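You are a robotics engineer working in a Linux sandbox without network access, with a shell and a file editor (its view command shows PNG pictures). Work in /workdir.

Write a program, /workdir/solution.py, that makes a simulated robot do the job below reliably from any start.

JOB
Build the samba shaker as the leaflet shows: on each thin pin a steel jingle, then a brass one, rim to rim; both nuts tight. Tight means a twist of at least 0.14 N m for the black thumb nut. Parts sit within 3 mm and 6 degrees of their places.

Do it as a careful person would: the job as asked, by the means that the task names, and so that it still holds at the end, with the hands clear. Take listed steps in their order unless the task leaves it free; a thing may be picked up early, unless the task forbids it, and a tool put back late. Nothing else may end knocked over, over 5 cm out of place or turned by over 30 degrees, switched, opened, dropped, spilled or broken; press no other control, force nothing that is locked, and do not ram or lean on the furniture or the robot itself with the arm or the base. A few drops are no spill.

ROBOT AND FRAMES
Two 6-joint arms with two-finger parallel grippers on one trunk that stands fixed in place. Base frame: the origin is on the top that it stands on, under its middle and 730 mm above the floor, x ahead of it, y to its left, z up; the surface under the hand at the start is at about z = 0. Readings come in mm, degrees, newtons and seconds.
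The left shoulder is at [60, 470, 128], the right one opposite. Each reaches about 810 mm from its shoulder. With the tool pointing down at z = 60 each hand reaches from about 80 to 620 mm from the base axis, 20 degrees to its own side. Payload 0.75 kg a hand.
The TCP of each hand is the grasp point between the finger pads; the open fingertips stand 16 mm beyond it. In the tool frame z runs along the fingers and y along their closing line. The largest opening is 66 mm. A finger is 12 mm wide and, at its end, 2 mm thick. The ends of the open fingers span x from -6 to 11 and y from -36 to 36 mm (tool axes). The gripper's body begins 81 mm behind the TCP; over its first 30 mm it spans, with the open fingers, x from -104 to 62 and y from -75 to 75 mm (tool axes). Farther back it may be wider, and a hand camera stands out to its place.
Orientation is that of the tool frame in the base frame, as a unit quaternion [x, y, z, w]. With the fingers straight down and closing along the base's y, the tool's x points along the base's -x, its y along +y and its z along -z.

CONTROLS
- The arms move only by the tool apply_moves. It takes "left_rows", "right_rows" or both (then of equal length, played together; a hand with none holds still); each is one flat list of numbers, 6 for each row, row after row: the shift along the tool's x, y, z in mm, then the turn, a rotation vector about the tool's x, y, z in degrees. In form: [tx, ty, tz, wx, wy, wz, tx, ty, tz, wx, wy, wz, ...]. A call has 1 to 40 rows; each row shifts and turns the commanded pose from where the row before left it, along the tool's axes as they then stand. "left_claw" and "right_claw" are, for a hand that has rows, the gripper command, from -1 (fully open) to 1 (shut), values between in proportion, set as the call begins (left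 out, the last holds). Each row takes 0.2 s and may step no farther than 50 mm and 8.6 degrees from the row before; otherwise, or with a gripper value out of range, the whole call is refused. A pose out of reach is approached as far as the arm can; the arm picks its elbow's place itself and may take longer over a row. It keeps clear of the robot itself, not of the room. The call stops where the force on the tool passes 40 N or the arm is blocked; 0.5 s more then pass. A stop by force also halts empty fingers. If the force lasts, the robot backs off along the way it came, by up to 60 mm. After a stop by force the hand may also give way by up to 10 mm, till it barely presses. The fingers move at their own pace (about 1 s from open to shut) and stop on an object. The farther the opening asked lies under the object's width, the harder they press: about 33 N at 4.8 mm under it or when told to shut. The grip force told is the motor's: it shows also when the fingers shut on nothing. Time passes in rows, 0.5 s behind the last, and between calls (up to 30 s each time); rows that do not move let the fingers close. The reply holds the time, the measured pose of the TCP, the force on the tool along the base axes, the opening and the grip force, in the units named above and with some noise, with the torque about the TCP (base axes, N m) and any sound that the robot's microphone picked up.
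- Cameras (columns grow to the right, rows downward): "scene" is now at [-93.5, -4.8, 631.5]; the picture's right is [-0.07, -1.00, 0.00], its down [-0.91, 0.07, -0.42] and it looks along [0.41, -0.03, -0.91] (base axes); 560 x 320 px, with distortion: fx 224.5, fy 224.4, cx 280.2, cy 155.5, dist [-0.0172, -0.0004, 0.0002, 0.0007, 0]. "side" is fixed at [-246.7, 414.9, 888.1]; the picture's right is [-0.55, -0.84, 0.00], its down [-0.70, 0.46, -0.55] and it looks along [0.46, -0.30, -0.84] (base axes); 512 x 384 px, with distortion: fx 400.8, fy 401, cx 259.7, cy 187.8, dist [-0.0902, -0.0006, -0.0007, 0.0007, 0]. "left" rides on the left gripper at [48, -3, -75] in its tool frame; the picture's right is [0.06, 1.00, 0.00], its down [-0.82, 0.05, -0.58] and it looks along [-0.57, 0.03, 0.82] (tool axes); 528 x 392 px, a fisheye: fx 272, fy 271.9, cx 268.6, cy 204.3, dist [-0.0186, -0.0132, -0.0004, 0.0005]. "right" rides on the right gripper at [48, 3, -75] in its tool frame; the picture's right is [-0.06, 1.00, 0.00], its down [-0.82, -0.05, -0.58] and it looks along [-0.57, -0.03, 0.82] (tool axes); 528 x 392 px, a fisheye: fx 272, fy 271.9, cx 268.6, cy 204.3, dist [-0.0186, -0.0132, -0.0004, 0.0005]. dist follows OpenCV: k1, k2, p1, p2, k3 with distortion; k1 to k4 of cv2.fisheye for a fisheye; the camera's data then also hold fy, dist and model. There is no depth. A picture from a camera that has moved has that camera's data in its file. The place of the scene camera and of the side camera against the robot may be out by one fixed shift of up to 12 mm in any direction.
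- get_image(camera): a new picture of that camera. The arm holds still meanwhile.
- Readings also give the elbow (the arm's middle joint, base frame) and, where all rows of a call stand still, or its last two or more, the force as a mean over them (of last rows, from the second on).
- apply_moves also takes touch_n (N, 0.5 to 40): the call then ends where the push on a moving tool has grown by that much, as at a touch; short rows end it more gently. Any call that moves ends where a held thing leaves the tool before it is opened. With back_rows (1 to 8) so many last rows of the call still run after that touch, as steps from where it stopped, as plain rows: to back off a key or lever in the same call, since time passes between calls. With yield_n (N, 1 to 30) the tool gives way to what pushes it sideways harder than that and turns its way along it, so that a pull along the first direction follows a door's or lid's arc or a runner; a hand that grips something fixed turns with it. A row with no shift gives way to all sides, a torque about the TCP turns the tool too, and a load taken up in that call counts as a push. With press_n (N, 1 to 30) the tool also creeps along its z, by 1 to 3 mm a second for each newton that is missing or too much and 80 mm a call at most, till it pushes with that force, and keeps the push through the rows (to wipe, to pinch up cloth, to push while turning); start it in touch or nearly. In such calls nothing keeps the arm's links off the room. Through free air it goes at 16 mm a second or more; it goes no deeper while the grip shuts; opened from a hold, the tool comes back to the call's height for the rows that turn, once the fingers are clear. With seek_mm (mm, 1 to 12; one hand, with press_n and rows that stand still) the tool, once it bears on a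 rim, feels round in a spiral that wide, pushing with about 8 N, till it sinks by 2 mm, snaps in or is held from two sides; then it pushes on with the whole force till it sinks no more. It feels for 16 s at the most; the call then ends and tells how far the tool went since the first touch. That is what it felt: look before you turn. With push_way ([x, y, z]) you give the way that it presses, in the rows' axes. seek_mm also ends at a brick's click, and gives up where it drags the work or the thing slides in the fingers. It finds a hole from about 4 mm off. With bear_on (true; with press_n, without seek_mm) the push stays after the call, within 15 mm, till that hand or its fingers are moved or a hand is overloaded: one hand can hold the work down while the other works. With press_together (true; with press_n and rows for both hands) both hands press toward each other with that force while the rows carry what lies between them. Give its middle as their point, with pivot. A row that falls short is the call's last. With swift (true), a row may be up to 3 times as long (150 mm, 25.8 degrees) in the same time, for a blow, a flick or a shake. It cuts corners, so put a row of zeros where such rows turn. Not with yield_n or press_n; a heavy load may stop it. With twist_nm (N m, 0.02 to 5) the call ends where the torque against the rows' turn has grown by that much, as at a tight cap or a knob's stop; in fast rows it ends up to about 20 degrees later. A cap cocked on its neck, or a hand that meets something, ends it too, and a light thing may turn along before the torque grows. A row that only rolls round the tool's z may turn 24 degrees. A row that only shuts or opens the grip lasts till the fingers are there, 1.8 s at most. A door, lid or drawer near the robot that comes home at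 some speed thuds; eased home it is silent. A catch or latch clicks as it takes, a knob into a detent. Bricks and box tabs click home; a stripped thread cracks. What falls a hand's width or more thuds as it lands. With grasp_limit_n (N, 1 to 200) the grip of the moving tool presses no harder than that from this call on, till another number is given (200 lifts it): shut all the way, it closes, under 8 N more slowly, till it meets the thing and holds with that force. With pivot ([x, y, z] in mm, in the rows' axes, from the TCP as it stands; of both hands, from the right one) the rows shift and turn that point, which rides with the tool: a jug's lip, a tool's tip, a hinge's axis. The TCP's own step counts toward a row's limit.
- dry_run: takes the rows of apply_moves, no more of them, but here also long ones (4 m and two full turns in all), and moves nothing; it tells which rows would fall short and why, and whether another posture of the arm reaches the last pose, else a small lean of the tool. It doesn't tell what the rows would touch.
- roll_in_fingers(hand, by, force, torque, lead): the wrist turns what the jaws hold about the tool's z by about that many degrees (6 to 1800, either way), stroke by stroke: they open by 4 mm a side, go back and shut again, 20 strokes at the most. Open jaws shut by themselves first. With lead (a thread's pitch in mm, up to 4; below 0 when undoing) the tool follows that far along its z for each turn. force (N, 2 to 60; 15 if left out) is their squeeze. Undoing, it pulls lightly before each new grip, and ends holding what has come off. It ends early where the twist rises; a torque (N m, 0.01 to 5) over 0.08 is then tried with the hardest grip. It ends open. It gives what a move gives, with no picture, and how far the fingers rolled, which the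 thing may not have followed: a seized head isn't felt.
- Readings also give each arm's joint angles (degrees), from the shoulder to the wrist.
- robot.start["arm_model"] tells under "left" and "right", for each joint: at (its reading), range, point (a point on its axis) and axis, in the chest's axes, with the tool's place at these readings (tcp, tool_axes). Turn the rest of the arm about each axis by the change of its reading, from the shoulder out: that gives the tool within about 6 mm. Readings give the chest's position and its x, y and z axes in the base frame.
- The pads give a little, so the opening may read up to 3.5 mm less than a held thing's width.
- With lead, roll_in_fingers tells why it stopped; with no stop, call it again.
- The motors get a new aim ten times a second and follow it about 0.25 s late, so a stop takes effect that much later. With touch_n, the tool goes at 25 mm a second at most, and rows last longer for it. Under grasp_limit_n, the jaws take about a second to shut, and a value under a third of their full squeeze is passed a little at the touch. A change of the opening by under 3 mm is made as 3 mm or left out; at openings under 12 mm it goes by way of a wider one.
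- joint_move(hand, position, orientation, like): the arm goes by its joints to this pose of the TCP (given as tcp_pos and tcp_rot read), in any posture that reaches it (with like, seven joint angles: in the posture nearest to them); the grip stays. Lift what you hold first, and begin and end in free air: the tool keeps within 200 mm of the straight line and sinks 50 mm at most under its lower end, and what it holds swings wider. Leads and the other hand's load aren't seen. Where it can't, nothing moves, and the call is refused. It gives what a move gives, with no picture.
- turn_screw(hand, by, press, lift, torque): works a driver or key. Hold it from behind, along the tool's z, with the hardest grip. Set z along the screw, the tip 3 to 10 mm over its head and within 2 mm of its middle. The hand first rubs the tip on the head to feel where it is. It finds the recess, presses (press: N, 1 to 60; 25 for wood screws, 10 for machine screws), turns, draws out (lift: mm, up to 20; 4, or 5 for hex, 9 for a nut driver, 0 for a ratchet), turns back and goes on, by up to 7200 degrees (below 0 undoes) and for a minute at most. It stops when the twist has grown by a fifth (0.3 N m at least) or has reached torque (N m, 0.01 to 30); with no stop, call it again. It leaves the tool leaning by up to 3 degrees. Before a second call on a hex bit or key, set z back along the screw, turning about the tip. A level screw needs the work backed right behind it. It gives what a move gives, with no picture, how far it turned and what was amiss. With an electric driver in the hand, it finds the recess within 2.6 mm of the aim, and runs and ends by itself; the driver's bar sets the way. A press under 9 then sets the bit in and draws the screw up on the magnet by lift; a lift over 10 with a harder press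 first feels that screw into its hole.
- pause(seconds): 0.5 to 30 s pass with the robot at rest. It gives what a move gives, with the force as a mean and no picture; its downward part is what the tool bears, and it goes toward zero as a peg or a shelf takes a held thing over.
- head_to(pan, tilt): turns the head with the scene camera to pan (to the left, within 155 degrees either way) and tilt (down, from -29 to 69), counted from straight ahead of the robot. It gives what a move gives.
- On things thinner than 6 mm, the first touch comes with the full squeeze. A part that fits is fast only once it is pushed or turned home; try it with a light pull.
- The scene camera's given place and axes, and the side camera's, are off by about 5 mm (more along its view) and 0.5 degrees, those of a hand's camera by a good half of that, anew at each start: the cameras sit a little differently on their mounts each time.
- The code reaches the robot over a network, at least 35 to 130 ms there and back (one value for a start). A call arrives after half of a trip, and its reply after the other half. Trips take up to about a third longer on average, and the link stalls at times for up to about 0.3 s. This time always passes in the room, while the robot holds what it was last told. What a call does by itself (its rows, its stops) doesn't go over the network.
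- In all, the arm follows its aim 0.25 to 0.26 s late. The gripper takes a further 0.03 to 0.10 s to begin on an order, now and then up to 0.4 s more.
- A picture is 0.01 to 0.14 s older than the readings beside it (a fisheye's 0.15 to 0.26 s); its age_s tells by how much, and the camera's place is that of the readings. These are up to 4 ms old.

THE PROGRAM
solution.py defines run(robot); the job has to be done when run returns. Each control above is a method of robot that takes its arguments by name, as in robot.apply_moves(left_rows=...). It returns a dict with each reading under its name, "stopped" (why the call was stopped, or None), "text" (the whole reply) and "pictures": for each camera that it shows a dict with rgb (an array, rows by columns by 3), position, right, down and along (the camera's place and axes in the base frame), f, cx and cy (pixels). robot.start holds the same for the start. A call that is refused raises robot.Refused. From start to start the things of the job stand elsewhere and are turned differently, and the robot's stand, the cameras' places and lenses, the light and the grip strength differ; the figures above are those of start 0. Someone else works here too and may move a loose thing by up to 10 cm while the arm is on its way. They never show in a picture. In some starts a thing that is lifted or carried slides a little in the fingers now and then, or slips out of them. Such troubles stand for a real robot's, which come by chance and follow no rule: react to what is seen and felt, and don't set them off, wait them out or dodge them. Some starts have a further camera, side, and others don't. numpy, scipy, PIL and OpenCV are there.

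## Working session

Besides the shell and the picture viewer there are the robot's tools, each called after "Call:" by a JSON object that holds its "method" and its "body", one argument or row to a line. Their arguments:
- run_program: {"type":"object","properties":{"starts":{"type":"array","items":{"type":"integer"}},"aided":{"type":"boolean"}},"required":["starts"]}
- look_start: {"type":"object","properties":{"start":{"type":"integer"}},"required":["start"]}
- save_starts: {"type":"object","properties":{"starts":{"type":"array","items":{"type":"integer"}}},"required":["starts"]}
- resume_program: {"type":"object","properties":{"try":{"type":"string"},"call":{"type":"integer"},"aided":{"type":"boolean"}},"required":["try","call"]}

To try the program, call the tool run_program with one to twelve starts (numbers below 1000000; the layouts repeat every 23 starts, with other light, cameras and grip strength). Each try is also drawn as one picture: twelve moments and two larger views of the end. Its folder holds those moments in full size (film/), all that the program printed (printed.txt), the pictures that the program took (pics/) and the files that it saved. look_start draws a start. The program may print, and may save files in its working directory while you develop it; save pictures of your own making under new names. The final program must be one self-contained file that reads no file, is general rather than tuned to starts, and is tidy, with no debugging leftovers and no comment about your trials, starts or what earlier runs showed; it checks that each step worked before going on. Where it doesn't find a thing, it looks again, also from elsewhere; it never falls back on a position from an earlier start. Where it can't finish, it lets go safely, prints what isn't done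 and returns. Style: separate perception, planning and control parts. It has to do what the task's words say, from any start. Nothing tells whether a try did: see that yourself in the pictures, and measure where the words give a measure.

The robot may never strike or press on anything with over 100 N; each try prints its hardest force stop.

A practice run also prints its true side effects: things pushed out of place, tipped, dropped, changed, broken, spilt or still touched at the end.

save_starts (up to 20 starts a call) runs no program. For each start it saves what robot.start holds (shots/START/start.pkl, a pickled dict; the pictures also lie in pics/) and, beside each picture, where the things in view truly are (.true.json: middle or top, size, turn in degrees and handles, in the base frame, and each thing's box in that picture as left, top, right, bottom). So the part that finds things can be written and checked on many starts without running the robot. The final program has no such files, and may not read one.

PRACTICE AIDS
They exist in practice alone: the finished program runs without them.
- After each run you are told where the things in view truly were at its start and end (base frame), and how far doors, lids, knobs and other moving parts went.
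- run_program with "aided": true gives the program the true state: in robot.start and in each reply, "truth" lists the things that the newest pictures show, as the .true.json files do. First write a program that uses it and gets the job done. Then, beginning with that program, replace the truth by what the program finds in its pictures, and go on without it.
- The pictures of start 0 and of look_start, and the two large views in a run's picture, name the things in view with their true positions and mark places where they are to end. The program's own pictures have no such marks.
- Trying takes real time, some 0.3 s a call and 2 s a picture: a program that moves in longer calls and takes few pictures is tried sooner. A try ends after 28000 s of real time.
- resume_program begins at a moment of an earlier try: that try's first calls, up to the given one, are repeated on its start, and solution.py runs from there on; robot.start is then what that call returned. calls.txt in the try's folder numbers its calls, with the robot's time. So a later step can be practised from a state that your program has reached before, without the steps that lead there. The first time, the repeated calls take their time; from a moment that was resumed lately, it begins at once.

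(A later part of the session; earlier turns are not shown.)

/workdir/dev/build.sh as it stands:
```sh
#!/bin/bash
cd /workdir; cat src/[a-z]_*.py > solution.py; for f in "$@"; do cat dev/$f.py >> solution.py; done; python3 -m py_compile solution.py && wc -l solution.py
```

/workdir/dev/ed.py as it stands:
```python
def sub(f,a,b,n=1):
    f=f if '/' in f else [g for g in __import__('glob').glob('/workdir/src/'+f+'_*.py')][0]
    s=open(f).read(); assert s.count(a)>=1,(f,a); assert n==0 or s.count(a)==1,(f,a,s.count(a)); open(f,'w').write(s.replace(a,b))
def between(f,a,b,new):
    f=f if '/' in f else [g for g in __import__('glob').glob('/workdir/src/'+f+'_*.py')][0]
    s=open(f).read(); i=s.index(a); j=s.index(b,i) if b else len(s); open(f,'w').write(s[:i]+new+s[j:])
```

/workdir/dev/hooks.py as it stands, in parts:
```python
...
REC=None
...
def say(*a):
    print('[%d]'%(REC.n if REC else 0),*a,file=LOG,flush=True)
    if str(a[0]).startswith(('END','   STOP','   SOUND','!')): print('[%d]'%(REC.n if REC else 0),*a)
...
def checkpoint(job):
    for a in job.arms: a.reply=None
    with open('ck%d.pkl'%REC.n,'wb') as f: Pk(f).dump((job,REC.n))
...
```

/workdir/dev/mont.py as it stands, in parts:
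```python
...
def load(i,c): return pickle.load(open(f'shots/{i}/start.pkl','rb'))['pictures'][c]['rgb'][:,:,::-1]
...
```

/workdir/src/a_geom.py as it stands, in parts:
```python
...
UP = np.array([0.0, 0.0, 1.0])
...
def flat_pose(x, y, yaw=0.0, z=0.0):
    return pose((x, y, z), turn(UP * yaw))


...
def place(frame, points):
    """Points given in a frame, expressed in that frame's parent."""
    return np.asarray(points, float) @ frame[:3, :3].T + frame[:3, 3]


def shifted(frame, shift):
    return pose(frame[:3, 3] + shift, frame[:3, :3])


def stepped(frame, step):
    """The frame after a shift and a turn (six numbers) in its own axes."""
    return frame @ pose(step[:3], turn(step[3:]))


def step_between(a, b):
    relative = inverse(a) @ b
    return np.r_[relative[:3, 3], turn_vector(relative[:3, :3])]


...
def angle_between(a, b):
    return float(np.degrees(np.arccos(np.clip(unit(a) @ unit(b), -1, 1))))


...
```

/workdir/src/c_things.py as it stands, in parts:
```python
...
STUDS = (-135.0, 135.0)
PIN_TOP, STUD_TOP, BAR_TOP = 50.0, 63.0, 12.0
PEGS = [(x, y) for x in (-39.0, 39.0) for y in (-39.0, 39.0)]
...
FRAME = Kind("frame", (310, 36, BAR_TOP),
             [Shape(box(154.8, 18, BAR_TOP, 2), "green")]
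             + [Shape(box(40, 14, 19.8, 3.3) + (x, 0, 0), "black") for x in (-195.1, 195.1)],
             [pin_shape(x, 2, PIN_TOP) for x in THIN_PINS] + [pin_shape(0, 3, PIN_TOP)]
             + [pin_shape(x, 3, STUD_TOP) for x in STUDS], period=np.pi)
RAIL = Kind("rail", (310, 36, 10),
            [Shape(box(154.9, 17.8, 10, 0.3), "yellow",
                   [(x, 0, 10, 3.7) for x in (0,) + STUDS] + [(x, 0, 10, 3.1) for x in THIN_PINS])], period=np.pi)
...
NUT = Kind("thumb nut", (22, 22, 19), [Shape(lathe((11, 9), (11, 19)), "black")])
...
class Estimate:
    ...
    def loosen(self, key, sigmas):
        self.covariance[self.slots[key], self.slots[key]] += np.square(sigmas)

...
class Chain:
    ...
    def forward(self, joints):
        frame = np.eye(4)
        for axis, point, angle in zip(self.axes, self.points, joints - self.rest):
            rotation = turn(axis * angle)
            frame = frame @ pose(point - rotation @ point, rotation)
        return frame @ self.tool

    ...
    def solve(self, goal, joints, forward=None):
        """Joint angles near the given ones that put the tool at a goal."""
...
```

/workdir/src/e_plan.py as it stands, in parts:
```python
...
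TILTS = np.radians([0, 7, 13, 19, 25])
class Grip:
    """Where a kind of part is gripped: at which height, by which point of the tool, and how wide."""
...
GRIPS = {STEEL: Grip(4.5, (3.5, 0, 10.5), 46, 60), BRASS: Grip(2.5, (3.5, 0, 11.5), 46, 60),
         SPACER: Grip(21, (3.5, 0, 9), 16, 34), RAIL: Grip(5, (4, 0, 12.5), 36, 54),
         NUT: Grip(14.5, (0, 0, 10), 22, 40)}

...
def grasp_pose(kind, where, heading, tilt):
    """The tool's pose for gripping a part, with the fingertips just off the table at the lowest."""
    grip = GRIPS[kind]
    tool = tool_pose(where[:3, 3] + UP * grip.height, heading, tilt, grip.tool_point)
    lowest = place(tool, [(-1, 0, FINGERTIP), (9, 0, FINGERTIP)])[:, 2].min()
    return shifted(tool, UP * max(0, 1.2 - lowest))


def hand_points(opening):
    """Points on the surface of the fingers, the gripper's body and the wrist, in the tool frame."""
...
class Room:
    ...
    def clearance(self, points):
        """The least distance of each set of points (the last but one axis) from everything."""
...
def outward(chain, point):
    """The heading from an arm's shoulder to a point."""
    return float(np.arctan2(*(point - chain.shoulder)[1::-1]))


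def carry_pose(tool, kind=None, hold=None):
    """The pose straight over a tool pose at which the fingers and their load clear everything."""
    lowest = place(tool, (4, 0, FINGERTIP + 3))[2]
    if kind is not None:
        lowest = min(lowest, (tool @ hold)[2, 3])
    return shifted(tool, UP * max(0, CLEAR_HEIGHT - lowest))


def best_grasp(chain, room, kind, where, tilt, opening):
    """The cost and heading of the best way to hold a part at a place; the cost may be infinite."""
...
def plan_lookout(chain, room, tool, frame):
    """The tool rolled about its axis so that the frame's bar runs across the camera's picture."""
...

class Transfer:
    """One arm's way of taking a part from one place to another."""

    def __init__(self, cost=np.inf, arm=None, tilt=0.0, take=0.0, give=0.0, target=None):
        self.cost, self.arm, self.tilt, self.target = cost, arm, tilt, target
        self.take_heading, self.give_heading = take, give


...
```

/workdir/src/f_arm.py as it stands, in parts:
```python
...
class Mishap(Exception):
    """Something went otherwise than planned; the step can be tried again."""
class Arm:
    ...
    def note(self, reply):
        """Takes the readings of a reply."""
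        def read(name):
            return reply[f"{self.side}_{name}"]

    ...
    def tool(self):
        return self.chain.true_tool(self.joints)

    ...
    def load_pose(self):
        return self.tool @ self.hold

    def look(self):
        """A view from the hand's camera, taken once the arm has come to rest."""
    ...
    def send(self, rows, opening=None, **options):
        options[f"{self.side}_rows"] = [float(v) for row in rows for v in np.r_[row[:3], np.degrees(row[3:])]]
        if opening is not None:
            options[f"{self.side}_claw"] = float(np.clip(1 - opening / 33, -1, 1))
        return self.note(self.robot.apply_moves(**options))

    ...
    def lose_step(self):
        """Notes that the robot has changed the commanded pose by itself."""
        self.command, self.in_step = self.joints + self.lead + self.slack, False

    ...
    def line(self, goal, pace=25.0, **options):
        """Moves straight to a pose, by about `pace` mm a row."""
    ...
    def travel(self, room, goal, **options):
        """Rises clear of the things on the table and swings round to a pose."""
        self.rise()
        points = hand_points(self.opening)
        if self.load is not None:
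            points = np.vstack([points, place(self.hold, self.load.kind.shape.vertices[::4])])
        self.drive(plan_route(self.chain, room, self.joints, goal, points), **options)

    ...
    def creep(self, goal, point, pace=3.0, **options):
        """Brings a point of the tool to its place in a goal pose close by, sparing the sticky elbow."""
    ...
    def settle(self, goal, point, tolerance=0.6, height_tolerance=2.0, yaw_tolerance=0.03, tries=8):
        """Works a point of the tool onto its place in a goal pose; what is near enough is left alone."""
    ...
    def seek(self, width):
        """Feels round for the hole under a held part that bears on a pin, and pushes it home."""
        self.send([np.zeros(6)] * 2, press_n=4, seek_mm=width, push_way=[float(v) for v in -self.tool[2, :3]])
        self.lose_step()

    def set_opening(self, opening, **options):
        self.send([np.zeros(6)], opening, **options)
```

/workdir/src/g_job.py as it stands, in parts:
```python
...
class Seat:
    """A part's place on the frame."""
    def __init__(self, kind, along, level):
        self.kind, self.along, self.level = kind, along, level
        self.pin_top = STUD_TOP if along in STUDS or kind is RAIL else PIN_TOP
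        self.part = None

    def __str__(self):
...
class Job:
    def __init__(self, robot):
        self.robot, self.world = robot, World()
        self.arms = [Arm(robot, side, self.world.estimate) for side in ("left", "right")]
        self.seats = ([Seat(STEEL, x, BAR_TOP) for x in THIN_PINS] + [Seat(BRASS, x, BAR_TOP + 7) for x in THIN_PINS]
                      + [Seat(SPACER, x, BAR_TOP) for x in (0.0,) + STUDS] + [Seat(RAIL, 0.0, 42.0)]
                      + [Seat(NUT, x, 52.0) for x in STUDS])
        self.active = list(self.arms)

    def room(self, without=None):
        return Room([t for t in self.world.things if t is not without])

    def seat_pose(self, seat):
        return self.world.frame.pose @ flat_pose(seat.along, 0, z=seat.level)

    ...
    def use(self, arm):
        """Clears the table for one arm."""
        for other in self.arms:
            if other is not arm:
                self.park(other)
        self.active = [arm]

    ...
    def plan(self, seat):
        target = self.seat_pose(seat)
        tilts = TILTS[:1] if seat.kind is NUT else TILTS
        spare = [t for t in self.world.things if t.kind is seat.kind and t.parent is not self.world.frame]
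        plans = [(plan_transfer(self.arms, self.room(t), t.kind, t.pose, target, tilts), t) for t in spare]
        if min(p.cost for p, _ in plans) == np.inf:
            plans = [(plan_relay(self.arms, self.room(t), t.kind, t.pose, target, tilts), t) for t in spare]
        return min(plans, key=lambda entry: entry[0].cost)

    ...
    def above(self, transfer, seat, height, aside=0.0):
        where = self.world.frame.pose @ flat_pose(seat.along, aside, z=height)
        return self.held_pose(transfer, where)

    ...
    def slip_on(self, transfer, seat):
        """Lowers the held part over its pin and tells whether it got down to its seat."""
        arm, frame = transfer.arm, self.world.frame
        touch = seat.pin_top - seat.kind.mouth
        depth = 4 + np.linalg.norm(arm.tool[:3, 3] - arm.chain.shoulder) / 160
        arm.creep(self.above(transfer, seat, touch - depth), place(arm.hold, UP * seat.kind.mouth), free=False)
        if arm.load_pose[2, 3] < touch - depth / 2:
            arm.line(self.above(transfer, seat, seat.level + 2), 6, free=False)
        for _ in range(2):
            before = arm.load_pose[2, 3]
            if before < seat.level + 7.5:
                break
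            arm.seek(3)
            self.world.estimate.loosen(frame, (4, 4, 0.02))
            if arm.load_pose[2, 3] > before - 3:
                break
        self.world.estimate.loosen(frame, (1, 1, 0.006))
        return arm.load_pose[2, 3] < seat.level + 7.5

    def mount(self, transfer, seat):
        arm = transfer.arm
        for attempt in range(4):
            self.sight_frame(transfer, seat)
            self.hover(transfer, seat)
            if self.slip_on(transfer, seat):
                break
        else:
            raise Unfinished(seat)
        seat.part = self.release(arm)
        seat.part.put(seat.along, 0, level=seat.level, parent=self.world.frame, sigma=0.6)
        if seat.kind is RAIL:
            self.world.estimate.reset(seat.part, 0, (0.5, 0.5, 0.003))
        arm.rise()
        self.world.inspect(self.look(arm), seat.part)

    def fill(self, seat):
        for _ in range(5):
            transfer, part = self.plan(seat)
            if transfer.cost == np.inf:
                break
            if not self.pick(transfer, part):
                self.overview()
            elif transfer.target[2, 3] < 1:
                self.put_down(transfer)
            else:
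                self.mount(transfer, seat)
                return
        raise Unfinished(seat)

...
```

```bash
cd /workdir && python3 - <<'E'
import json,glob,numpy as np
for s in range(23):
    T={}
    for f in sorted(glob.glob(f'shots/{s}/pics/*.true.json')):
        for t in json.load(open(f))['things']: T[(t['name'],tuple(t['centre']))]=t
    out=[]
    for k,t in T.items():
        if 'frame' in k[0]:
            c=np.array(k[1][:2]); a=np.radians(t['yaw']); d=np.array([np.cos(a),np.sin(a)])
            ends=sorted([c+195*d,c-195*d],key=lambda p:-p[1]); st=sorted([c+135*d,c-135*d],key=lambda p:-p[1])
            r=lambda p:'%d/%d'%(np.linalg.norm(p-(60,470)),np.linalg.norm(p-(60,-470)))
            out.append('fram %d,%d y%d  handles L/R %s %s studs %s %s'%(*c,t['yaw'],r(ends[0]),r(ends[1]),r(st[0]),r(st[1])))
        elif 'leaflet' in k[0] or 'nut' in k[0]: out.append('%s %d,%d'%(k[0].split()[-1][:4],k[1][0],k[1][1]))
    print(s,' | '.join(sorted(out)))
E
cat > dev/x1.py <<'E'
def experiment(job):
    W=job.world; seat=job.seats[12]; arm=job.arms[1]; part=arm.load
    tr=Transfer(0,arm,0,0,float(np.arctan2(arm.tool[1,1],arm.tool[0,1])-np.pi/2))
    def rel(): s=step_between(job.seat_pose(seat),arm.tool); return np.round(s[:3],1).tolist(), 'tilt %.1f'%angle_between(-arm.tool[:3,2],UP),'F',arm.force,'M',arm.reply[arm.side+'_moment'],'roll %.1f cmd %.1f'%tuple(np.degrees([arm.joints[5],arm.command[5]])),'open',arm.opening,'t',REC.t
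    def truth():
        arm.note(job.robot.pause(seconds=0.5)); r=job.robot.get_image(camera=arm.side)
        tt=r['truth']; tt=tt['things'] if isinstance(tt,dict) else tt
        say('      truth',[(t['name'].split()[-1],t['centre'],t['yaw'],t['tilt']) for t in tt if 'nut' in t['name'] and t['centre'][2]>30 or 'frame' in t['name']], 'M',arm.reply[arm.side+'_moment'])
    def roll(to,**o):
        by=np.radians(to)-arm.command[5]; n=int(abs(by)/np.radians(23))+1
        r=arm.send([np.r_[0,0,0,0,0,by/n]]*n,**o); arm.command=arm.command+np.r_[0,0,0,0,0,by]
        if r['stopped']: arm.lose_step()
        return r['stopped']
    say(*rel()); truth()
    arm.creep(job.above(tr,seat,57),arm.hold[:3,3],2,free=False); say('down',*rel()); truth()
    roll(75,twist_nm=0.15); say('turned',*rel()); truth()
    roll(155,twist_nm=0.15); say('turned',*rel()); truth()
    for k in range(7):
        arm.set_opening(32); say('open',*rel())
        roll(-155); say('back',*rel()); truth()
        arm.set_opening(0); say('shut',*rel())
        s=roll(155,twist_nm=0.15); say('turned',*rel()); truth()
        if s: break
E
echo runs/013_start0/ck695.pkl > /dev/null; echo /workdir/runs/013_start0/ck695.pkl > dev/resume.txt; dev/build.sh hooks x1
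```

```text
0 fram 161,28 y-89  handles L/R 265/699 645/320 studs 322/640 586/377 | leaf 495,-55 | nut 163,-361 | nut 70,40
1 fram 309,-30 y-90  handles L/R 393/682 738/349 studs 441/626 682/393 | nut 297,-354 | nut 358,-559
2 fram 215,-50 y-90  handles L/R 360/634 731/273 studs 415/576 673/324 | nut 120,-38 | nut 222,-466
3 fram 265,0 y-90  handles L/R 343/695 695/343 studs 392/638 638/392 | nut 186,-297 | nut 423,-331
4 fram 293,-42 y93  handles L/R 387/661 747/336 studs 439/606 689/378 | nut 206,-481 | nut 267,-365
5 fram 313,-126 y-90  handles L/R 474/595 830/293 studs 525/541 773/328 | nut 111,-282 | nut 135,-334
6 fram 265,-157 y-91  handles L/R 479/549 846/233 studs 533/493 788/269 | nut 151,-184 | nut 209,-179
7 fram 252,-81 y-89  handles L/R 402/613 771/275 studs 457/557 712/319 | nut 200,-443 | nut 52,-209
8 fram 240,-123 y-86  handles L/R 431/566 810/246 studs 489/510 751/284 | nut 351,-533 | nut 357,-471
9 fram 265,-100 y-90  handles L/R 427/601 791/269 studs 480/545 734/311 | nut 159,-232 | nut 192,-326
10 fram 222,99 y95  handles L/R 228/776 592/415 studs 280/719 534/467 | nut 240,-468 | nut 434,-440
11 fram 286,22 y-95  handles L/R 351/728 675/363 studs 393/670 620/416 | nut 242,-360 | nut 72,-123
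12 fram 315,0 y-90  handles L/R 375/712 712/375 studs 421/656 656/421 | nut 392,-455 | nut 591,-216
13 fram 264,-26 y-92  handles L/R 367/672 718/317 studs 417/615 661/367 | nut 163,-61 | nut 434,-113
14 fram 203,36 y-94  handles L/R 286/717 641/337 studs 335/658 584/394 | nut 140,-54 | nut 275,-398
15 fram 252,-141 y-90  handles L/R 458/558 828/234 studs 513/502 770/272 | nut 167,-168 | nut 204,-230
16 fram 129,59 y89  handles L/R 227/727 609/340 studs 285/667 550/399 | nut 321,-453 | nut 53,-92
17 fram 166,25 y-90  handles L/R 271/698 648/318 studs 327/638 589/375 | nut -6,-115 | nut 112,-54
18 fram 184,-76 y99  handles L/R 365/594 754/253 studs 425/537 694/298 | nut 269,-23 | nut 387,-359
19 fram 214,-50 y-89  handles L/R 358/633 732/274 studs 413/575 673/325 | nut 137,-57 | nut 163,-147
20 fram 215,0 y-90  handles L/R 315/682 682/315 studs 369/624 624/369 | leaf 552,31 | nut 109,-16 | nut 142,-279
21 fram 299,-59 y-91  handles L/R 412/652 761/319 studs 462/596 704/363 | nut 14,-287 | nut 196,-15
22 fram 315,-100 y-90  handles L/R 453/619 806/309 studs 504/565 749/346 | nut 195,-149 | nut 349,-518
1534 solution.py
```

Call:
{"method": "resume_program", "body": {
  "try": "013_start0",
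  "call": 695,
  "aided": true
}}

```text
start 0: the program ran to its end; ended at 777 s after 0 calls; force stops 0; side effects: shaker nut is still touched; picture: runs/014_start0/film.png
truly, at the start (base frame, mm): green shaker frame middle [161.0, 28.0, 32.0], turned -89.0 degrees; steel jingle middle [250.0, 341.0, 28.0], turned -82.0 degrees; steel jingle middle [328.0, 352.0, 28.0], turned -82.0 degrees; steel jingle middle [262.0, 264.0, 28.0], turned -82.0 degrees; steel jingle middle [339.0, 275.0, 28.0], turned -82.0 degrees; brass jingle middle [232.0, -213.0, 23.0], turned -89.0 degrees; brass jingle middle [310.0, -211.0, 23.0], turned -89.0 degrees; brass jingle middle [234.0, -291.0, 23.0], turned -89.0 degrees; brass jingle middle [312.0, -289.0, 23.0], turned -89.0 degrees; red spacer middle [97.0, 279.0, 15.0], turned -53.0 degrees; red spacer middle [340.0, 80.0, 15.0], turned 118.0 degrees; red spacer middle [294.0, -365.0, 15.0], turned 46.0 degrees; yellow top rail middle [286.0, 45.0, 5.0], turned -86.0 degrees; black thumb nut middle [163.0, -361.0, 10.0], turned -109.0 degrees; black thumb nut middle [70.0, 40.0, 10.0], turned -79.0 degrees; shaker leaflet middle [495.0, -55.0, 133.0], turned -92.0 degrees
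truly, at the end (base frame, mm): green shaker frame middle [156.0, 27.0, 32.0], turned -88.0 degrees; steel jingle middle [155.0, 67.0, 16.0], turned -149.0 degrees; brass jingle middle [154.0, 67.0, 23.0], turned -50.0 degrees; brass jingle middle [152.0, 122.0, 23.0], turned -39.0 degrees; brass jingle middle [159.0, -67.0, 23.0], turned 1.0 degrees; brass jingle middle [157.0, -14.0, 23.0], turned 13.0 degrees; red spacer middle [157.0, 27.0, 27.0], turned -57.0 degrees; red spacer middle [152.0, 161.0, 27.0], turned 96.0 degrees; red spacer middle [161.0, -109.0, 27.0], turned 98.0 degrees; yellow top rail middle [157.0, 26.0, 47.0], turned -88.0 degrees; black thumb nut middle [161.0, -108.0, 79.0], turned -78.0 degrees; black thumb nut middle [70.0, 40.0, 10.0], turned -79.0 degrees; jingle peg board middle [270.0, -253.0, 16.0], turned -88.0 degrees; shaker leaflet middle [495.0, -55.0, 133.0], turned -92.0 degrees; tube rattle middle [535.0, 600.0, 70.0], turned -90.0 degrees; jingle peg board middle [293.0, 310.0, 16.0], turned -82.0 degrees
Traceback (most recent call last):
  File "solution.py", line 1505, in run
    experiment(job) if 'experiment' in globals() else job.assemble()
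    ~~~~~~~~~~^^^^^
  File "solution.py", line 1525, in experiment
    say(*rel()); truth()
         ~~~^^
  File "solution.py", line 1515, in rel
    def rel(): s=step_between(job.seat_pose(seat),arm.tool); return np.round(s[:3],1).tolist(), 'tilt %.1f'%angle_between(-arm.tool[:3,2],UP),'F',arm.force,'M',arm.reply[arm.side+'_moment'],'roll %.1f cmd %.1f'%tuple(np.degrees([arm.joints[5],arm.command[5]])),'open',arm.opening,'t',REC.t
                                                                                                                                                                ~~~~~~~~~^^^^^^^^^^^^^^^^^^^^
TypeError: 'NoneType' object is not subscriptable
[695] END robot t 0 real 0 cpu 0
```

```bash
cd /workdir && python3 - <<'E'
s=open('dev/hooks.py').read()
s=s.replace("            experiment(job) if","            for a in job.arms: a.reply=robot.start\n            experiment(job) if")
open('dev/hooks.py','w').write(s)
E
dev/build.sh hooks x1
```

```text
1535 solution.py
```

Call:
{"method": "resume_program", "body": {
  "try": "013_start0",
  "call": 695,
  "aided": true
}}

```text
start 0: the program ran to its end; ended at 873 s after 67 calls; force stops 0; side effects: shaker nut is still touched; picture: runs/015_start0/film.png
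truly, at the start (base frame, mm): green shaker frame middle [161.0, 28.0, 32.0], turned -89.0 degrees; steel jingle middle [250.0, 341.0, 28.0], turned -82.0 degrees; steel jingle middle [328.0, 352.0, 28.0], turned -82.0 degrees; steel jingle middle [262.0, 264.0, 28.0], turned -82.0 degrees; steel jingle middle [339.0, 275.0, 28.0], turned -82.0 degrees; brass jingle middle [232.0, -213.0, 23.0], turned -89.0 degrees; brass jingle middle [310.0, -211.0, 23.0], turned -89.0 degrees; brass jingle middle [234.0, -291.0, 23.0], turned -89.0 degrees; brass jingle middle [312.0, -289.0, 23.0], turned -89.0 degrees; red spacer middle [97.0, 279.0, 15.0], turned -53.0 degrees; red spacer middle [340.0, 80.0, 15.0], turned 118.0 degrees; red spacer middle [294.0, -365.0, 15.0], turned 46.0 degrees; yellow top rail middle [286.0, 45.0, 5.0], turned -86.0 degrees; black thumb nut middle [163.0, -361.0, 10.0], turned -109.0 degrees; black thumb nut middle [70.0, 40.0, 10.0], turned -79.0 degrees; shaker leaflet middle [495.0, -55.0, 133.0], turned -92.0 degrees
truly, at the end (base frame, mm): green shaker frame middle [171.0, 26.0, 32.0], turned -94.0 degrees; brass jingle middle [175.0, 67.0, 23.0], turned -56.0 degrees; brass jingle middle [178.0, 122.0, 23.0], turned -45.0 degrees; brass jingle middle [165.0, -67.0, 23.0], turned -5.0 degrees; brass jingle middle [168.0, -14.0, 23.0], turned 7.0 degrees; yellow top rail middle [172.0, 25.0, 47.0], turned -93.0 degrees; black thumb nut middle [163.0, -108.0, 61.0], turned -98.0 degrees; black thumb nut middle [70.0, 40.0, 10.0], turned -79.0 degrees; jingle peg board middle [270.0, -253.0, 16.0], turned -88.0 degrees; shaker leaflet middle [495.0, -55.0, 133.0], turned -92.0 degrees; tube rattle middle [535.0, 600.0, 70.0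], turned -90.0 degrees; jingle peg board middle [307.0, 315.0, 16.0], turned -76.0 degrees
[760]    STOPPED apply_moves stopped in row 9 (right hand): the torque grew by the amount asked; the commanded pose is now the measured one
[762] END robot t 873 real 220 cpu 1
```

```bash
cd /workdir && cat runs/$(ls runs | tail -1)/log.txt | cut -c1-220
```

```text
[695] [1.2, -0.8, 42.8] tilt 0.2 F [-0.3  3.7 -0.6] M [-0.02, -0.02, -0.03] roll -2.2 cmd -2.0 open 20.8 t 0
[697]       truth [('frame', [156.0, 27.0, 32.0], -88.0, 0), ('nut', [162.0, -108.0, 79.0], -78.0, 0)] M [0.02, -0.04, -0.06]
[698]    creep [-0.4 -0.1  0. ] rot [-1.1  0.2  0. ] F [-0.6 -1.9  0. ]
[698] down [1.5, -0.4, 31.1] tilt 1.2 F [-0.6 -1.9  0. ] M [0.19, 0.0, -0.02] roll -2.2 cmd -2.0 open 20.8 t 779.7
[700]       truth [('frame', [157.0, 27.0, 32.0], -88.0, 0), ('nut', [161.0, -108.0, 67.0], -78.0, 0)] M [0.13, 0.1, 0.01]
[701]    TEXT ["right joints allow a turn about the tool's z of: [100.0, -250.0]"]
[701] turned [1.4, -1.8, 30.5] tilt 1.1 F [-0.6 -0.3  0.5] M [0.08, 0.14, 0.09] roll 74.5 cmd 75.0 open 20.8 t 783.0
[703]       truth [('frame', [157.0, 28.0, 32.0], -88.0, 1), ('nut', [162.0, -107.0, 67.0], -155.0, 1)] M [0.06, 0.15, 0.04]
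[704]    TEXT ["right joints allow a turn about the tool's z of: [20.0, -330.0]"]
[704] turned [0.5, -1.3, 30.3] tilt 1.3 F [ 0.2 -1.3 -0.3] M [0.12, 0.07, 0.1] roll 153.8 cmd 155.0 open 20.8 t 785.5
[706]       truth [('frame', [157.0, 28.0, 32.0], -88.0, 0), ('nut', [162.0, -107.0, 67.0], 124.0, 0)] M [-0.07, 0.19, 0.09]
[707]    opening 32 -> 31.7
[707] open [0.8, -1.1, 30.2] tilt 1.2 F [-1.2 -0.3  0. ] M [-0.04, -0.02, 0.01] roll 154.6 cmd 155.0 open 31.7 t 787.5
[708] back [1.0, -1.6, 29.8] tilt 1.1 F [-1.  -0.1  0.7] M [0.06, 0.0, -0.03] roll -154.4 cmd -155.0 open 31.7 t 791.0
[710]       truth [('frame', [157.0, 28.0, 32.0], -88.0, 0), ('nut', [162.0, -107.0, 66.0], 124.0, 0)] M [0.07, -0.09, -0.06]
[711]    opening 0 -> 20.5
[711] shut [0.3, -0.8, 29.9] tilt 1.3 F [-0.4 -0.9  2.3] M [0.0, -0.04, -0.03] roll -155.0 cmd -155.0 open 20.5 t 793.3
[712]    TEXT ["right joints allow a turn about the tool's z of: [20.0, -330.0]"]
[712] turned [0.7, -1.8, 29.3] tilt 1.3 F [ 0.8 -1.4  0.1] M [0.14, 0.05, 0.09] roll 153.9 cmd 155.0 open 20.5 t 797.9
[714]       truth [('frame', [157.0, 28.0, 32.0], -88.0, 1), ('nut', [162.0, -107.0, 66.0], 174.0, 1)] M [0.15, 0.03, 0.11]
[715]    opening 32 -> 32.3
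[715] open [0.8, -1.4, 29.3] tilt 1.2 F [ 0.5 -0.2  0.4] M [0.04, -0.02, 0.02] roll 154.2 cmd 155.0 open 32.3 t 800.0
[716] back [0.2, -1.6, 29.2] tilt 1.4 F [-0.6 -1.3  1. ] M [0.01, -0.02, -0.04] roll -154.6 cmd -155.0 open 32.3 t 803.5
[718]       truth [('frame', [157.0, 28.0, 32.0], -88.0, 0), ('nut', [163.0, -107.0, 66.0], 174.0, 0)] M [-0.01, 0.0, -0.04]
[719]    opening 0 -> 20.8
[719] shut [0.3, -1.3, 29.1] tilt 1.3 F [-0.9 -0.3  1.5] M [0.0, 0.12, -0.03] roll -155.2 cmd -155.0 open 20.8 t 805.5
[720]    TEXT ["right joints allow a turn about the tool's z of: [20.0, -330.0]"]
[720] turned [-0.0, -1.9, 28.9] tilt 1.4 F [ 0.1 -0.2  0.3] M [0.09, 0.08, 0.1] roll 154.1 cmd 155.0 open 20.5 t 811.3
[722]       truth [('frame', [157.0, 28.0, 32.0], -88.0, 0), ('nut', [162.0, -107.0, 65.0], -133.0, 0)] M [0.02, 0.07, 0.05]
[723]    opening 32 -> 31.7
[723] open [-0.0, -1.6, 28.8] tilt 1.4 F [-0.6 -0.7  0. ] M [0.02, -0.04, 0.04] roll 154.5 cmd 155.0 open 31.7 t 813.4
[724] back [0.3, -1.8, 28.7] tilt 1.2 F [0.6 0.8 0.8] M [0.02, 0.01, -0.08] roll -154.2 cmd -155.0 open 31.7 t 816.8
[726]       truth [('frame', [157.0, 28.0, 32.0], -88.0, 0), ('nut', [163.0, -107.0, 65.0], -132.0, 0)] M [0.01, 0.05, -0.07]
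[727]    opening 0 -> 20.8
[727] shut [0.2, -1.6, 28.7] tilt 1.3 F [-0.7  0.1  0. ] M [0.09, -0.05, -0.03] roll -155.1 cmd -155.0 open 20.8 t 818.9
[728]    TEXT ["right joints allow a turn about the tool's z of: [20.0, -330.0]"]
[728] turned [-0.1, -1.8, 28.6] tilt 1.4 F [-0.5 -0.8 -0.2] M [0.15, 0.04, 0.07] roll 154.0 cmd 155.0 open 20.8 t 822.6
[730]       truth [('frame', [157.0, 27.0, 32.0], -88.0, 1), ('nut', [162.0, -107.0, 65.0], -83.0, 1)] M [0.1, 0.05, 0.1]
[731]    opening 32 -> 31.7
[731] open [-0.4, -2.4, 28.6] tilt 1.5 F [-0.9 -0.5  0.3] M [0.03, 0.01, 0.03] roll 154.8 cmd 155.0 open 31.7 t 824.8
[732] back [-0.2, -1.6, 28.6] tilt 1.4 F [-0.3 -1.4 -0.1] M [0.01, 0.05, -0.08] roll -154.4 cmd -155.0 open 31.7 t 828.1
[734]       truth [('frame', [158.0, 27.0, 32.0], -88.0, 0), ('nut', [163.0, -108.0, 64.0], -84.0, 0)] M [0.02, 0.02, -0.11]
[735]    opening 0 -> 20.5
[735] shut [-0.2, -1.9, 28.7] tilt 1.5 F [-0.7 -1.1 -0.6] M [0.12, 0.05, -0.03] roll -154.7 cmd -155.0 open 20.5 t 830.2
[736]    TEXT ["right joints allow a turn about the tool's z of: [20.0, -330.0]"]
[736] turned [0.1, -1.7, 28.4] tilt 1.4 F [-1.3 -1.3  0.2] M [0.14, -0.02, 0.08] roll 154.0 cmd 155.0 open 20.5 t 836.0
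[738]       truth [('frame', [157.0, 27.0, 32.0], -88.0, 1), ('nut', [162.0, -107.0, 64.0], -35.0, 1)] M [0.14, -0.02, 0.11]
[739]    opening 32 -> 32.3
[739] open [-0.1, -2.2, 28.4] tilt 1.4 F [-0.5 -0.8 -0.1] M [0.01, 0.04, 0.06] roll 154.2 cmd 155.0 open 32.3 t 838.2
[740] back [0.6, -2.0, 28.3] tilt 1.2 F [-0.1  0.1  0.2] M [0.06, 0.01, -0.04] roll -154.3 cmd -155.0 open 32.3 t 841.5
[742]       truth [('frame', [157.0, 27.0, 32.0], -88.0, 0), ('nut', [162.0, -108.0, 63.0], -36.0, 0)] M [0.03, 0.03, 0.0]
[743]    opening 0 -> 20.8
[743] shut [0.1, -1.4, 28.3] tilt 1.4 F [-0.4 -0.3  0.5] M [0.08, -0.06, -0.02] roll -155.3 cmd -155.0 open 20.8 t 843.8
[744]    TEXT ["right joints allow a turn about the tool's z of: [20.0, -330.0]"]
[744] turned [-0.0, -1.9, 28.1] tilt 1.4 F [ 0.3 -0.7  0.7] M [0.05, 0.06, 0.08] roll 154.4 cmd 155.0 open 20.5 t 848.2
[746]       truth [('frame', [158.0, 27.0, 32.0], -88.0, 1), ('nut', [163.0, -108.0, 63.0], 18.0, 1)] M [0.06, 0.04, 0.06]
[747]    opening 32 -> 31.4
[747] open [-0.4, -2.0, 27.8] tilt 1.6 F [-0.2  0.  -1. ] M [0.02, -0.04, -0.02] roll 155.0 cmd 155.0 open 31.4 t 850.3
[748] back [-0.0, -1.8, 28.1] tilt 1.4 F [ 0.5  1.3 -0.4] M [0.02, -0.01, -0.06] roll -154.3 cmd -155.0 open 31.4 t 853.6
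[750]       truth [('frame', [158.0, 27.0, 32.0], -88.0, 0), ('nut', [163.0, -108.0, 62.0], 19.0, 0)] M [-0.01, 0.04, -0.08]
[751]    opening 0 -> 20.8
[751] shut [-0.4, -1.3, 28.1] tilt 1.6 F [-0.1 -1.  -0.9] M [0.14, -0.13, -0.07] roll -155.1 cmd -155.0 open 20.8 t 855.8
[752]    TEXT ["right joints allow a turn about the tool's z of: [20.0, -330.0]"]
[752] turned [0.4, -1.5, 27.8] tilt 1.3 F [ 0.2 -1.   0.3] M [0.11, -0.02, 0.1] roll 153.9 cmd 155.0 open 20.8 t 860.7
[754]       truth [('frame', [157.0, 28.0, 32.0], -88.0, 1), ('nut', [162.0, -107.0, 62.0], 69.0, 1)] M [0.13, -0.04, 0.09]
[755]    opening 32 -> 32.0
[755] open [0.2, -1.9, 27.7] tilt 1.3 F [ 1.   0.3 -0.6] M [0.01, 0.02, 0.06] roll 154.5 cmd 155.0 open 32.0 t 862.8
[756] back [0.1, -1.8, 27.8] tilt 1.4 F [ 0.2  1.3 -0.5] M [-0.03, 0.03, -0.07] roll -154.3 cmd -155.0 open 32.0 t 866.2
[758]       truth [('frame', [158.0, 28.0, 32.0], -88.0, 0), ('nut', [162.0, -107.0, 61.0], 69.0, 0)] M [-0.03, 0.07, -0.08]
[759]    opening 0 -> 20.5
[759] shut [-0.4, -1.1, 27.8] tilt 1.6 F [-0.5 -1.  -1.1] M [0.19, -0.05, -0.06] roll -155.1 cmd -155.0 open 20.5 t 868.3
[760]    STOPPED apply_moves stopped in row 9 (right hand): the torque grew by the amount asked; the commanded pose is now the measured one
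[760]    TEXT ["right joints allow a turn about the tool's z of: [170.0, -180.0]", 'stopped in row 9 (right hand): the torque grew by the amount asked; the commanded pose is now the measured one']
[760] turned [0.6, -1.5, 27.6] tilt 1.5 F [ 0.2  0.2 -0.3] M [0.12, 0.02, -0.14] roll 5.8 cmd 6.0 open 20.2 t 871.8
[762]       truth [('frame', [171.0, 26.0, 32.0], -94.0, 0), ('nut', [163.0, -108.0, 61.0], -98.0, 0)] M [0.09, 0.02, -0.17]
[762] END robot t 873 real 220 cpu 1
```

```bash
cd /workdir && python3 - <<'E'
exec(open('dev/ed.py').read())
sub('e','''         NUT: Grip(14.5, (0, 0, 10), 22, 40)}''','''         NUT: Grip(14.5, (0, 0, 10), 22, 40), FRAME: Grip(10, (4, 0, 10), 28, 48)}''')
sub('e','''class Transfer:''','''def plan_sweep(chain, room, where):
    """The headings between which the hand can roll round a nut, clockwise from the first."""
    headings = outward(chain, where[:3, 3]) + np.radians(np.arange(150, -151, -10))
    gaps = room.clearance(np.array([place(grasp_pose(NUT, where, h, 0), hand_points(36)) for h in headings]))
    runs = [list(run) for free, run in itertools.groupby(range(len(gaps)), lambda i: gaps[i] > min(4, gaps.max() - 1))
            if free]
    widest = max(runs, key=len)
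    return headings[widest[0]], headings[widest[-1]]


class Transfer:''')
sub('f','''    def set_opening(self''','''    def roll(self, angle, pace=0.4, descent=0.0):
        """Rolls the hand about its own axis, by at most `pace` a row, and sinks meanwhile."""
        count = int(abs(angle) / pace) + 1
        step = np.r_[0, 0, descent, 0, 0, angle]
        reply = self.send([step / count] * count)
        self.command = self.chain.solve(stepped(self.chain.forward(self.command), step * (1, 1, 1, 0, 0, 0)),
                                        self.command) + np.r_[0, 0, 0, 0, 0, angle]
        if reply["stopped"]:
            self.lose_step()
            raise Mishap(reply["stopped"])

    def twist(self):
        """The torque against a clockwise roll, with the wrist's friction in it."""
        return self.note(self.robot.pause(seconds=0.5))[f"{self.side}_moment"][2]

    def set_opening(self''')
sub('g','''        self.pin_top = STUD_TOP if along in STUDS or kind is RAIL else PIN_TOP
''','''        self.pin_top = STUD_TOP if along in STUDS or kind is RAIL else PIN_TOP
        self.near_enough = 2.2 if kind is NUT else 7.5
''')
sub('g','[Seat(NUT, x, 52.0) for x in STUDS]','[Seat(NUT, x, THREAD_START) for x in STUDS]')
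sub('c','PIN_TOP, STUD_TOP, BAR_TOP = 50.0, 63.0, 12.0','PIN_TOP, STUD_TOP, BAR_TOP, RAIL_TOP, THREAD_START = 50.0, 63.0, 12.0, 52.0, 57.4')
between('g','''        arm.creep(self.above(transfer, seat, touch - depth)''','''    def mount(''','''        arm.creep(self.above(transfer, seat, touch - depth), place(arm.hold, UP * seat.kind.mouth), free=False)
        if seat.level + 2 < touch - depth and arm.load_pose[2, 3] < touch - depth / 2:
            arm.line(self.above(transfer, seat, seat.level + 2), 6, free=False)
        for _ in range(2):
            before = arm.load_pose[2, 3]
            if before < seat.level + seat.near_enough:
                break
            arm.seek(3)
            self.world.estimate.loosen(frame, (4, 4, 0.02))
            if arm.load_pose[2, 3] > before - 3:
                break
        self.world.estimate.loosen(frame, (1, 1, 0.006))
        return arm.load_pose[2, 3] < seat.level + seat.near_enough

''')
sub('g','''        tilts = TILTS[:1] if seat.kind is NUT else TILTS
''','''        tilts = TILTS
''')
sub('g','''    def fill(self, seat):''','''    def hold_frame(self, arm, along):
        """Takes hold of the frame by one of its handles."""
        frame, grip = self.world.frame, GRIPS[FRAME]

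        def grasp():
            handle = frame.pose @ flat_pose(along, 0)
            return grasp_pose(FRAME, handle, best_grasp(arm.chain, self.room(), FRAME, handle, 0, grip.opening)[1], 0)

        self.use(arm)
        arm.travel(self.room(), carry_pose(grasp()), opening=grip.opening)
        self.look(arm)
        arm.line(shifted(grasp(), UP * 30))
        self.look(arm)
        arm.line(shifted(grasp(), UP * 3), 10)
        arm.settle(grasp(), grip.tool_point, 0.8, 2.5)
        arm.set_opening(0, grasp_limit_n=20)
        self.world.estimate.loosen(frame, (1, 1, 0.006))

    def reach_nut(self, arm, seat):
        """Brings the open fingers round a nut, at the start of a stroke; returns the stroke's angle."""
        def grasp(heading):
            return grasp_pose(NUT, seat.part.pose, heading, 0)

        first, last = plan_sweep(arm.chain, self.room(seat.part), seat.part.pose)
        self.active.append(arm)
        lookout = plan_lookout(arm.chain, self.room(), shifted(grasp((first + last) / 2), UP * 35), self.world.frame.pose)
        arm.travel(self.room(), lookout, opening=38)
        self.look(arm)
        arm.travel(self.room(), shifted(grasp(first), UP * 25))
        self.look(arm)
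        arm.line(shifted(grasp(first), UP * 1), 8)
        arm.settle(grasp(first), GRIPS[NUT].tool_point, 0.6, 1.5)
        return first - last

    def fill(self, seat):''')
E
cat > dev/x1.py <<'E'
def experiment(job):
    W=job.world; seat=job.seats[12]; seat.level=THREAD_START
    for s in job.seats: s.near_enough=2.2 if s.kind is NUT else 7.5
    job.fill(seat); checkpoint(job)
    holder,arm=job.arms
    def rel(): s=step_between(job.seat_pose(seat),arm.tool); return np.round(s[:3],1).tolist(), 'tilt %.1f'%angle_between(-arm.tool[:3,2],UP),'F',arm.force,'M',arm.reply[arm.side+'_moment'],'roll %.1f cmd %.1f'%tuple(np.degrees([arm.joints[5],arm.command[5]])),'open',arm.opening,arm.reply[arm.side+'_gripper_force'],'t',REC.t
    def truth():
        m=arm.twist(); r=job.robot.get_image(camera=arm.side)
        tt=r['truth']; tt=tt['things'] if isinstance(tt,dict) else tt
        say('      truth',[(t['name'].split()[-1],t['centre'],t['yaw'],t['tilt']) for t in tt if 'nut' in t['name'] and t['centre'][2]>30 or 'frame' in t['name']], 'M',m)
        return m
    job.hold_frame(holder,195); sweep=job.reach_nut(arm,seat); say('sweep',np.degrees(sweep),*rel()); truth(); checkpoint(job)
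    for k in range(10):
        arm.set_opening(0,grasp_limit_n=8); say('shut',*rel())
        arm.roll(sweep,descent=0.7); say('turned',*rel()); m=truth()
        arm.set_opening(32); arm.roll(-sweep); checkpoint(job)
        if m>0.16: break
    for f in (12,16,24,200):
        arm.set_opening(0,grasp_limit_n=f); say('shut',f,*rel())
        for j in range(4):
            arm.roll(np.radians(10),0.05); say('turned',*rel()); truth()
        arm.set_opening(32)
E
echo /workdir/runs/013_start0/ck666.pkl > dev/resume.txt; dev/build.sh hooks x1
```

```text
1594 solution.py
```

Call:
{"method": "resume_program", "body": {
  "try": "013_start0",
  "call": 666,
  "aided": true
}}

```text
start 0: the program ran to its end; ended at 903 s after 95 calls; force stops 0; side effects: shaker frame is still touched; shaker nut is still touched; picture: runs/016_start0/film.png
truly, at the start (base frame, mm): green shaker frame middle [161.0, 28.0, 32.0], turned -89.0 degrees; steel jingle middle [250.0, 341.0, 28.0], turned -82.0 degrees; steel jingle middle [328.0, 352.0, 28.0], turned -82.0 degrees; steel jingle middle [262.0, 264.0, 28.0], turned -82.0 degrees; steel jingle middle [339.0, 275.0, 28.0], turned -82.0 degrees; brass jingle middle [232.0, -213.0, 23.0], turned -89.0 degrees; brass jingle middle [310.0, -211.0, 23.0], turned -89.0 degrees; brass jingle middle [234.0, -291.0, 23.0], turned -89.0 degrees; brass jingle middle [312.0, -289.0, 23.0], turned -89.0 degrees; red spacer middle [97.0, 279.0, 15.0], turned -53.0 degrees; red spacer middle [340.0, 80.0, 15.0], turned 118.0 degrees; red spacer middle [294.0, -365.0, 15.0], turned 46.0 degrees; yellow top rail middle [286.0, 45.0, 5.0], turned -86.0 degrees; black thumb nut middle [163.0, -361.0, 10.0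], turned -109.0 degrees; black thumb nut middle [70.0, 40.0, 10.0], turned -79.0 degrees; shaker leaflet middle [495.0, -55.0, 133.0], turned -92.0 degrees
truly, at the end (base frame, mm): green shaker frame middle [164.0, 26.0, 32.0], turned -86.0 degrees; steel jingle middle [169.0, -69.0, 16.0], turned -124.0 degrees; steel jingle middle [161.0, 65.0, 16.0], turned -147.0 degrees; steel jingle middle [165.0, -14.0, 16.0], turned -112.0 degrees; steel jingle middle [157.0, 120.0, 16.0], turned -133.0 degrees; brass jingle middle [161.0, 66.0, 23.0], turned -48.0 degrees; brass jingle middle [157.0, 121.0, 23.0], turned -38.0 degrees; brass jingle middle [169.0, -68.0, 23.0], turned 2.0 degrees; brass jingle middle [165.0, -15.0, 23.0], turned 14.0 degrees; red spacer middle [164.0, 26.0, 27.0], turned -55.0 degrees; red spacer middle [156.0, 159.0, 27.0], turned 98.0 degrees; red spacer middle [172.0, -110.0, 27.0], turned 100.0 degrees; yellow top rail middle [165.0, 25.0, 47.0], turned -86.0 degrees; black thumb nut middle [172.0, -109.0, 61.0], turned -84.0 degrees; black thumb nut middle [70.0, 40.0, 10.0], turned -79.0 degrees; jingle peg board middle [293.0, 310.0, 16.0], turned -82.0 degrees
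[761]    STOPPED apply_moves stopped in row 11 (right hand): the held thing left the tool; the commanded pose is now the measured one
Traceback (most recent call last):
  File "solution.py", line 1566, in run
    experiment(job) if 'experiment' in globals() else job.assemble()
    ~~~~~~~~~~^^^^^
  File "solution.py", line 1587, in experiment
    arm.roll(sweep,descent=0.7); say('turned',*rel()); m=truth()
    ~~~~~~~~^^^^^^^^^^^^^^^^^^^
  File "solution.py", line 1179, in roll
    raise Mishap(reply["stopped"])
sol.Mishap: stopped in row 11 (right hand): the held thing left the tool; the commanded pose is now the measured one
[761] END robot t 903 real 411 cpu 6
```

```bash
cd /workdir && cat runs/$(ls runs | tail -1)/log.txt | cut -c1-200
```

```text
[666] PLAN t=0 thumb nut at -135 mm along the frame cost 1.4 right tilt 0 from [ 167.6 -364.7    0. ] head 44 75 to [ 157.1 -108.6   57.4]
[670]    look right z 105  peg 0.98 
[670]    measure thu 1.00 [-7.7  4.6 -0.5]
[673]    look right z 55  peg 0.88 
[673]    measure thu 0.85 [ 0.7  0.1 -0.6]
[674]    settle True 0 [-0.6 -0.3 -0.8] rot [-0.1  0.   0.4]
[676]    settle True 1 [ 0.4  0.1 -0.1] rot [-0.2  0.1 -0.6]
[677]    opening 0 -> 20.8
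[680]    look right z 110 hold 0.92 [ 0.6  0.2 25.1] tilt [ 0.2 -0.1] peg 0.97 
[683]    look right z 101 hold 0.77 [ 0.4  0.3 25.5] tilt [ 0.1 -0.2] peg 0.97  | fra 0.95 [-0.3 -0.2 -0.4] | rai 0.71 [-0.1 -0.6  0.4]
[688]    look right z 99 hold 0.72 [-1.5 -0.4 28. ] tilt [1.8 2.4] peg 0.84  | peg 0.90  | fra 0.57 [-0.3  1.   0. ] | rai 0.94 [ 0.4 -0.2  0.3]
[690]    settle True 2 [-0.3 -0.4 -1.5] rot [ 0.3 -3.   0.1]
[691]    creep [ 0.1  0.5 -0.3] rot [-0.2 -2.8  0.1] F [ 0.6 -0.3  1.4]
[692]    opening 30 -> 29.8
[695]    look right z 104  peg 0.86  | peg 0.93  | fra 0.57 [-0.2  0.3 -0.1] | rai 0.94 [ 0.5 -0.4 -0. ]
[695]    inspect 0.71 [ 0.4  0.1 -1.1 -1.3 -3.1  0. ]
[699]    look left z 99  peg 0.97  | peg 0.99  | fra 0.66 [-1.1 -1.   0.3] | rai 0.92 [-0.2  0.2  0.5]
[702]    look left z 50  peg 0.99  | fra 0.67 [-0.6 -0.5  0.3] | rai 0.95 [-0.1  0.8  0.6] | spa 0.95 [ 0.3 -1.   0.5]
[706]    settle True 3 [ 0.3 -0.  -1.6] rot [ 0.3  0.2 -0.2]
[707]    opening 0 -> 27.8
[710]    look right z 113  peg 1.00  | fra 0.96 [ 0.5  0.  -0.2] | rai 0.71 [-0.2 -0.4  0.2]
[713]    look right z 108  peg 0.96  | fra 0.90 [-2.  -0.3 -0.7] | rai 0.59 [ 1.  -0.4 -0.6]
[715]    settle True 1 [-0.1 -0.5  0.5] rot [ 0.3  0.  -0.5]
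[715] sweep 300.0 [-0.5, 0.2, 25.0] tilt 0.3 F [-0.7  1.1  1.5] M [-0.04, -0.02, 0.0] roll -151.4 cmd -151.1 open 37.8 0.1 t 822.2
[717]       truth [('frame', [157.0, 27.0, 32.0], -88.0, 0), ('nut', [161.0, -108.0, 67.0], -81.0, 0)] M 0.0
[718]    opening 0 -> 21.4
[718] shut [-0.3, 0.2, 23.7] tilt 0.4 F [-1.   2.5  4.1] M [-0.06, 0.12, 0.06] roll -151.2 cmd -151.1 open 21.4 8.5 t 825.3
[719] turned [-1.7, -1.0, 23.1] tilt 0.3 F [0.8 0.7 3.2] M [-0.09, -0.05, 0.06] roll 147.6 cmd 148.9 open 21.4 8.3 t 828.6
[721]       truth [('frame', [157.0, 26.0, 32.0], -88.0, 0), ('nut', [161.0, -109.0, 66.0], -20.0, 0)] M 0.1
[722]    opening 32 -> 32.3
[724]    opening 0 -> 21.4
[724] shut [-1.0, -0.2, 22.5] tilt 0.4 F [-0.6  1.1  0.2] M [-0.03, 0.08, -0.02] roll -151.0 cmd -151.1 open 21.4 8.9 t 836.1
[725] turned [-1.9, -0.4, 21.9] tilt 0.2 F [-0.4  2.4  2.1] M [-0.06, -0.02, 0.04] roll 148.1 cmd 148.9 open 21.4 8.2 t 839.5
[727]       truth [('frame', [157.0, 25.0, 32.0], -88.0, 0), ('nut', [161.0, -109.0, 65.0], 40.0, 0)] M 0.1
[728]    opening 32 -> 32.3
[730]    opening 0 -> 21.4
[730] shut [-1.8, 0.5, 21.9] tilt 0.5 F [-0.9 -0.7 -0.4] M [0.16, 0.04, 0.01] roll -150.9 cmd -151.1 open 21.4 8.7 t 846.7
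[731] turned [-2.7, 0.1, 21.2] tilt 0.3 F [-0.6  0.9 -0.2] M [0.04, -0.09, 0.11] roll 147.8 cmd 148.9 open 21.4 8.3 t 850.1
[733]       truth [('frame', [156.0, 25.0, 32.0], -88.0, 0), ('nut', [160.0, -110.0, 65.0], 102.0, 0)] M 0.11
[734]    opening 32 -> 32.3
[736]    opening 0 -> 21.4
[736] shut [-1.0, -0.1, 20.9] tilt 0.3 F [-0.7  1.2  0. ] M [0.1, -0.09, -0.04] roll -151.3 cmd -151.1 open 21.4 8.2 t 857.1
[737] turned [-1.6, -0.5, 20.7] tilt 0.2 F [0.  3.3 0.9] M [-0.04, -0.01, 0.1] roll 148.2 cmd 148.9 open 21.4 8.4 t 860.5
[739]       truth [('frame', [157.0, 25.0, 32.0], -88.0, 0), ('nut', [161.0, -110.0, 64.0], 164.0, 0)] M 0.08
[740]    opening 32 -> 32.3
[742]    opening 0 -> 21.4
[742] shut [-1.7, 0.2, 20.6] tilt 0.3 F [0.  1.7 2.3] M [-0.05, 0.06, 0.01] roll -150.9 cmd -151.1 open 21.4 7.8 t 867.5
[743] turned [-2.5, -0.1, 20.6] tilt 0.3 F [-0.8  0.8 -0.5] M [0.11, -0.02, 0.08] roll 148.3 cmd 148.9 open 21.4 8.3 t 870.9
[745]       truth [('frame', [156.0, 25.0, 32.0], -88.0, 0), ('nut', [160.0, -110.0, 63.0], -132.0, 0)] M 0.05
[746]    opening 32 -> 32.3
[748]    opening 0 -> 21.4
[748] shut [-1.6, 0.1, 20.6] tilt 0.3 F [-0.7  2.2  0.2] M [-0.01, 0.1, -0.07] roll -151.2 cmd -151.1 open 21.4 8.2 t 878.1
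[749] turned [-2.5, -0.2, 20.4] tilt 0.4 F [-1.  -1.1 -0.3] M [0.1, -0.01, 0.12] roll 148.0 cmd 148.9 open 21.1 8.4 t 881.4
[751]       truth [('frame', [156.0, 25.0, 32.0], -88.0, 0), ('nut', [160.0, -110.0, 62.0], -67.0, 0)] M 0.05
[752]    opening 32 -> 32.3
[754]    opening 0 -> 20.8
[754] shut [-1.6, -0.1, 20.5] tilt 0.3 F [0.9 4.5 1.7] M [-0.08, 0.03, -0.03] roll -151.1 cmd -151.1 open 20.8 8.2 t 888.5
[755] turned [-2.5, -0.3, 20.3] tilt 0.3 F [-0.7  1.2  0.5] M [0.06, -0.07, 0.11] roll 147.9 cmd 148.9 open 20.8 8.3 t 891.9
[757]       truth [('frame', [157.0, 25.0, 32.0], -88.0, 0), ('nut', [161.0, -110.0, 62.0], -2.0, 0)] M 0.07
[758]    opening 32 -> 32.0
[760]    opening 0 -> 20.8
[760] shut [-1.6, 0.6, 20.4] tilt 0.4 F [ 0.1  1.2 -0.5] M [-0.04, 0.06, -0.06] roll -151.4 cmd -151.1 open 20.8 8.8 t 898.9
[761]    STOPPED apply_moves stopped in row 11 (right hand): the held thing left the tool; the commanded pose is now the measured one
[761] END robot t 903 real 411 cpu 6
```

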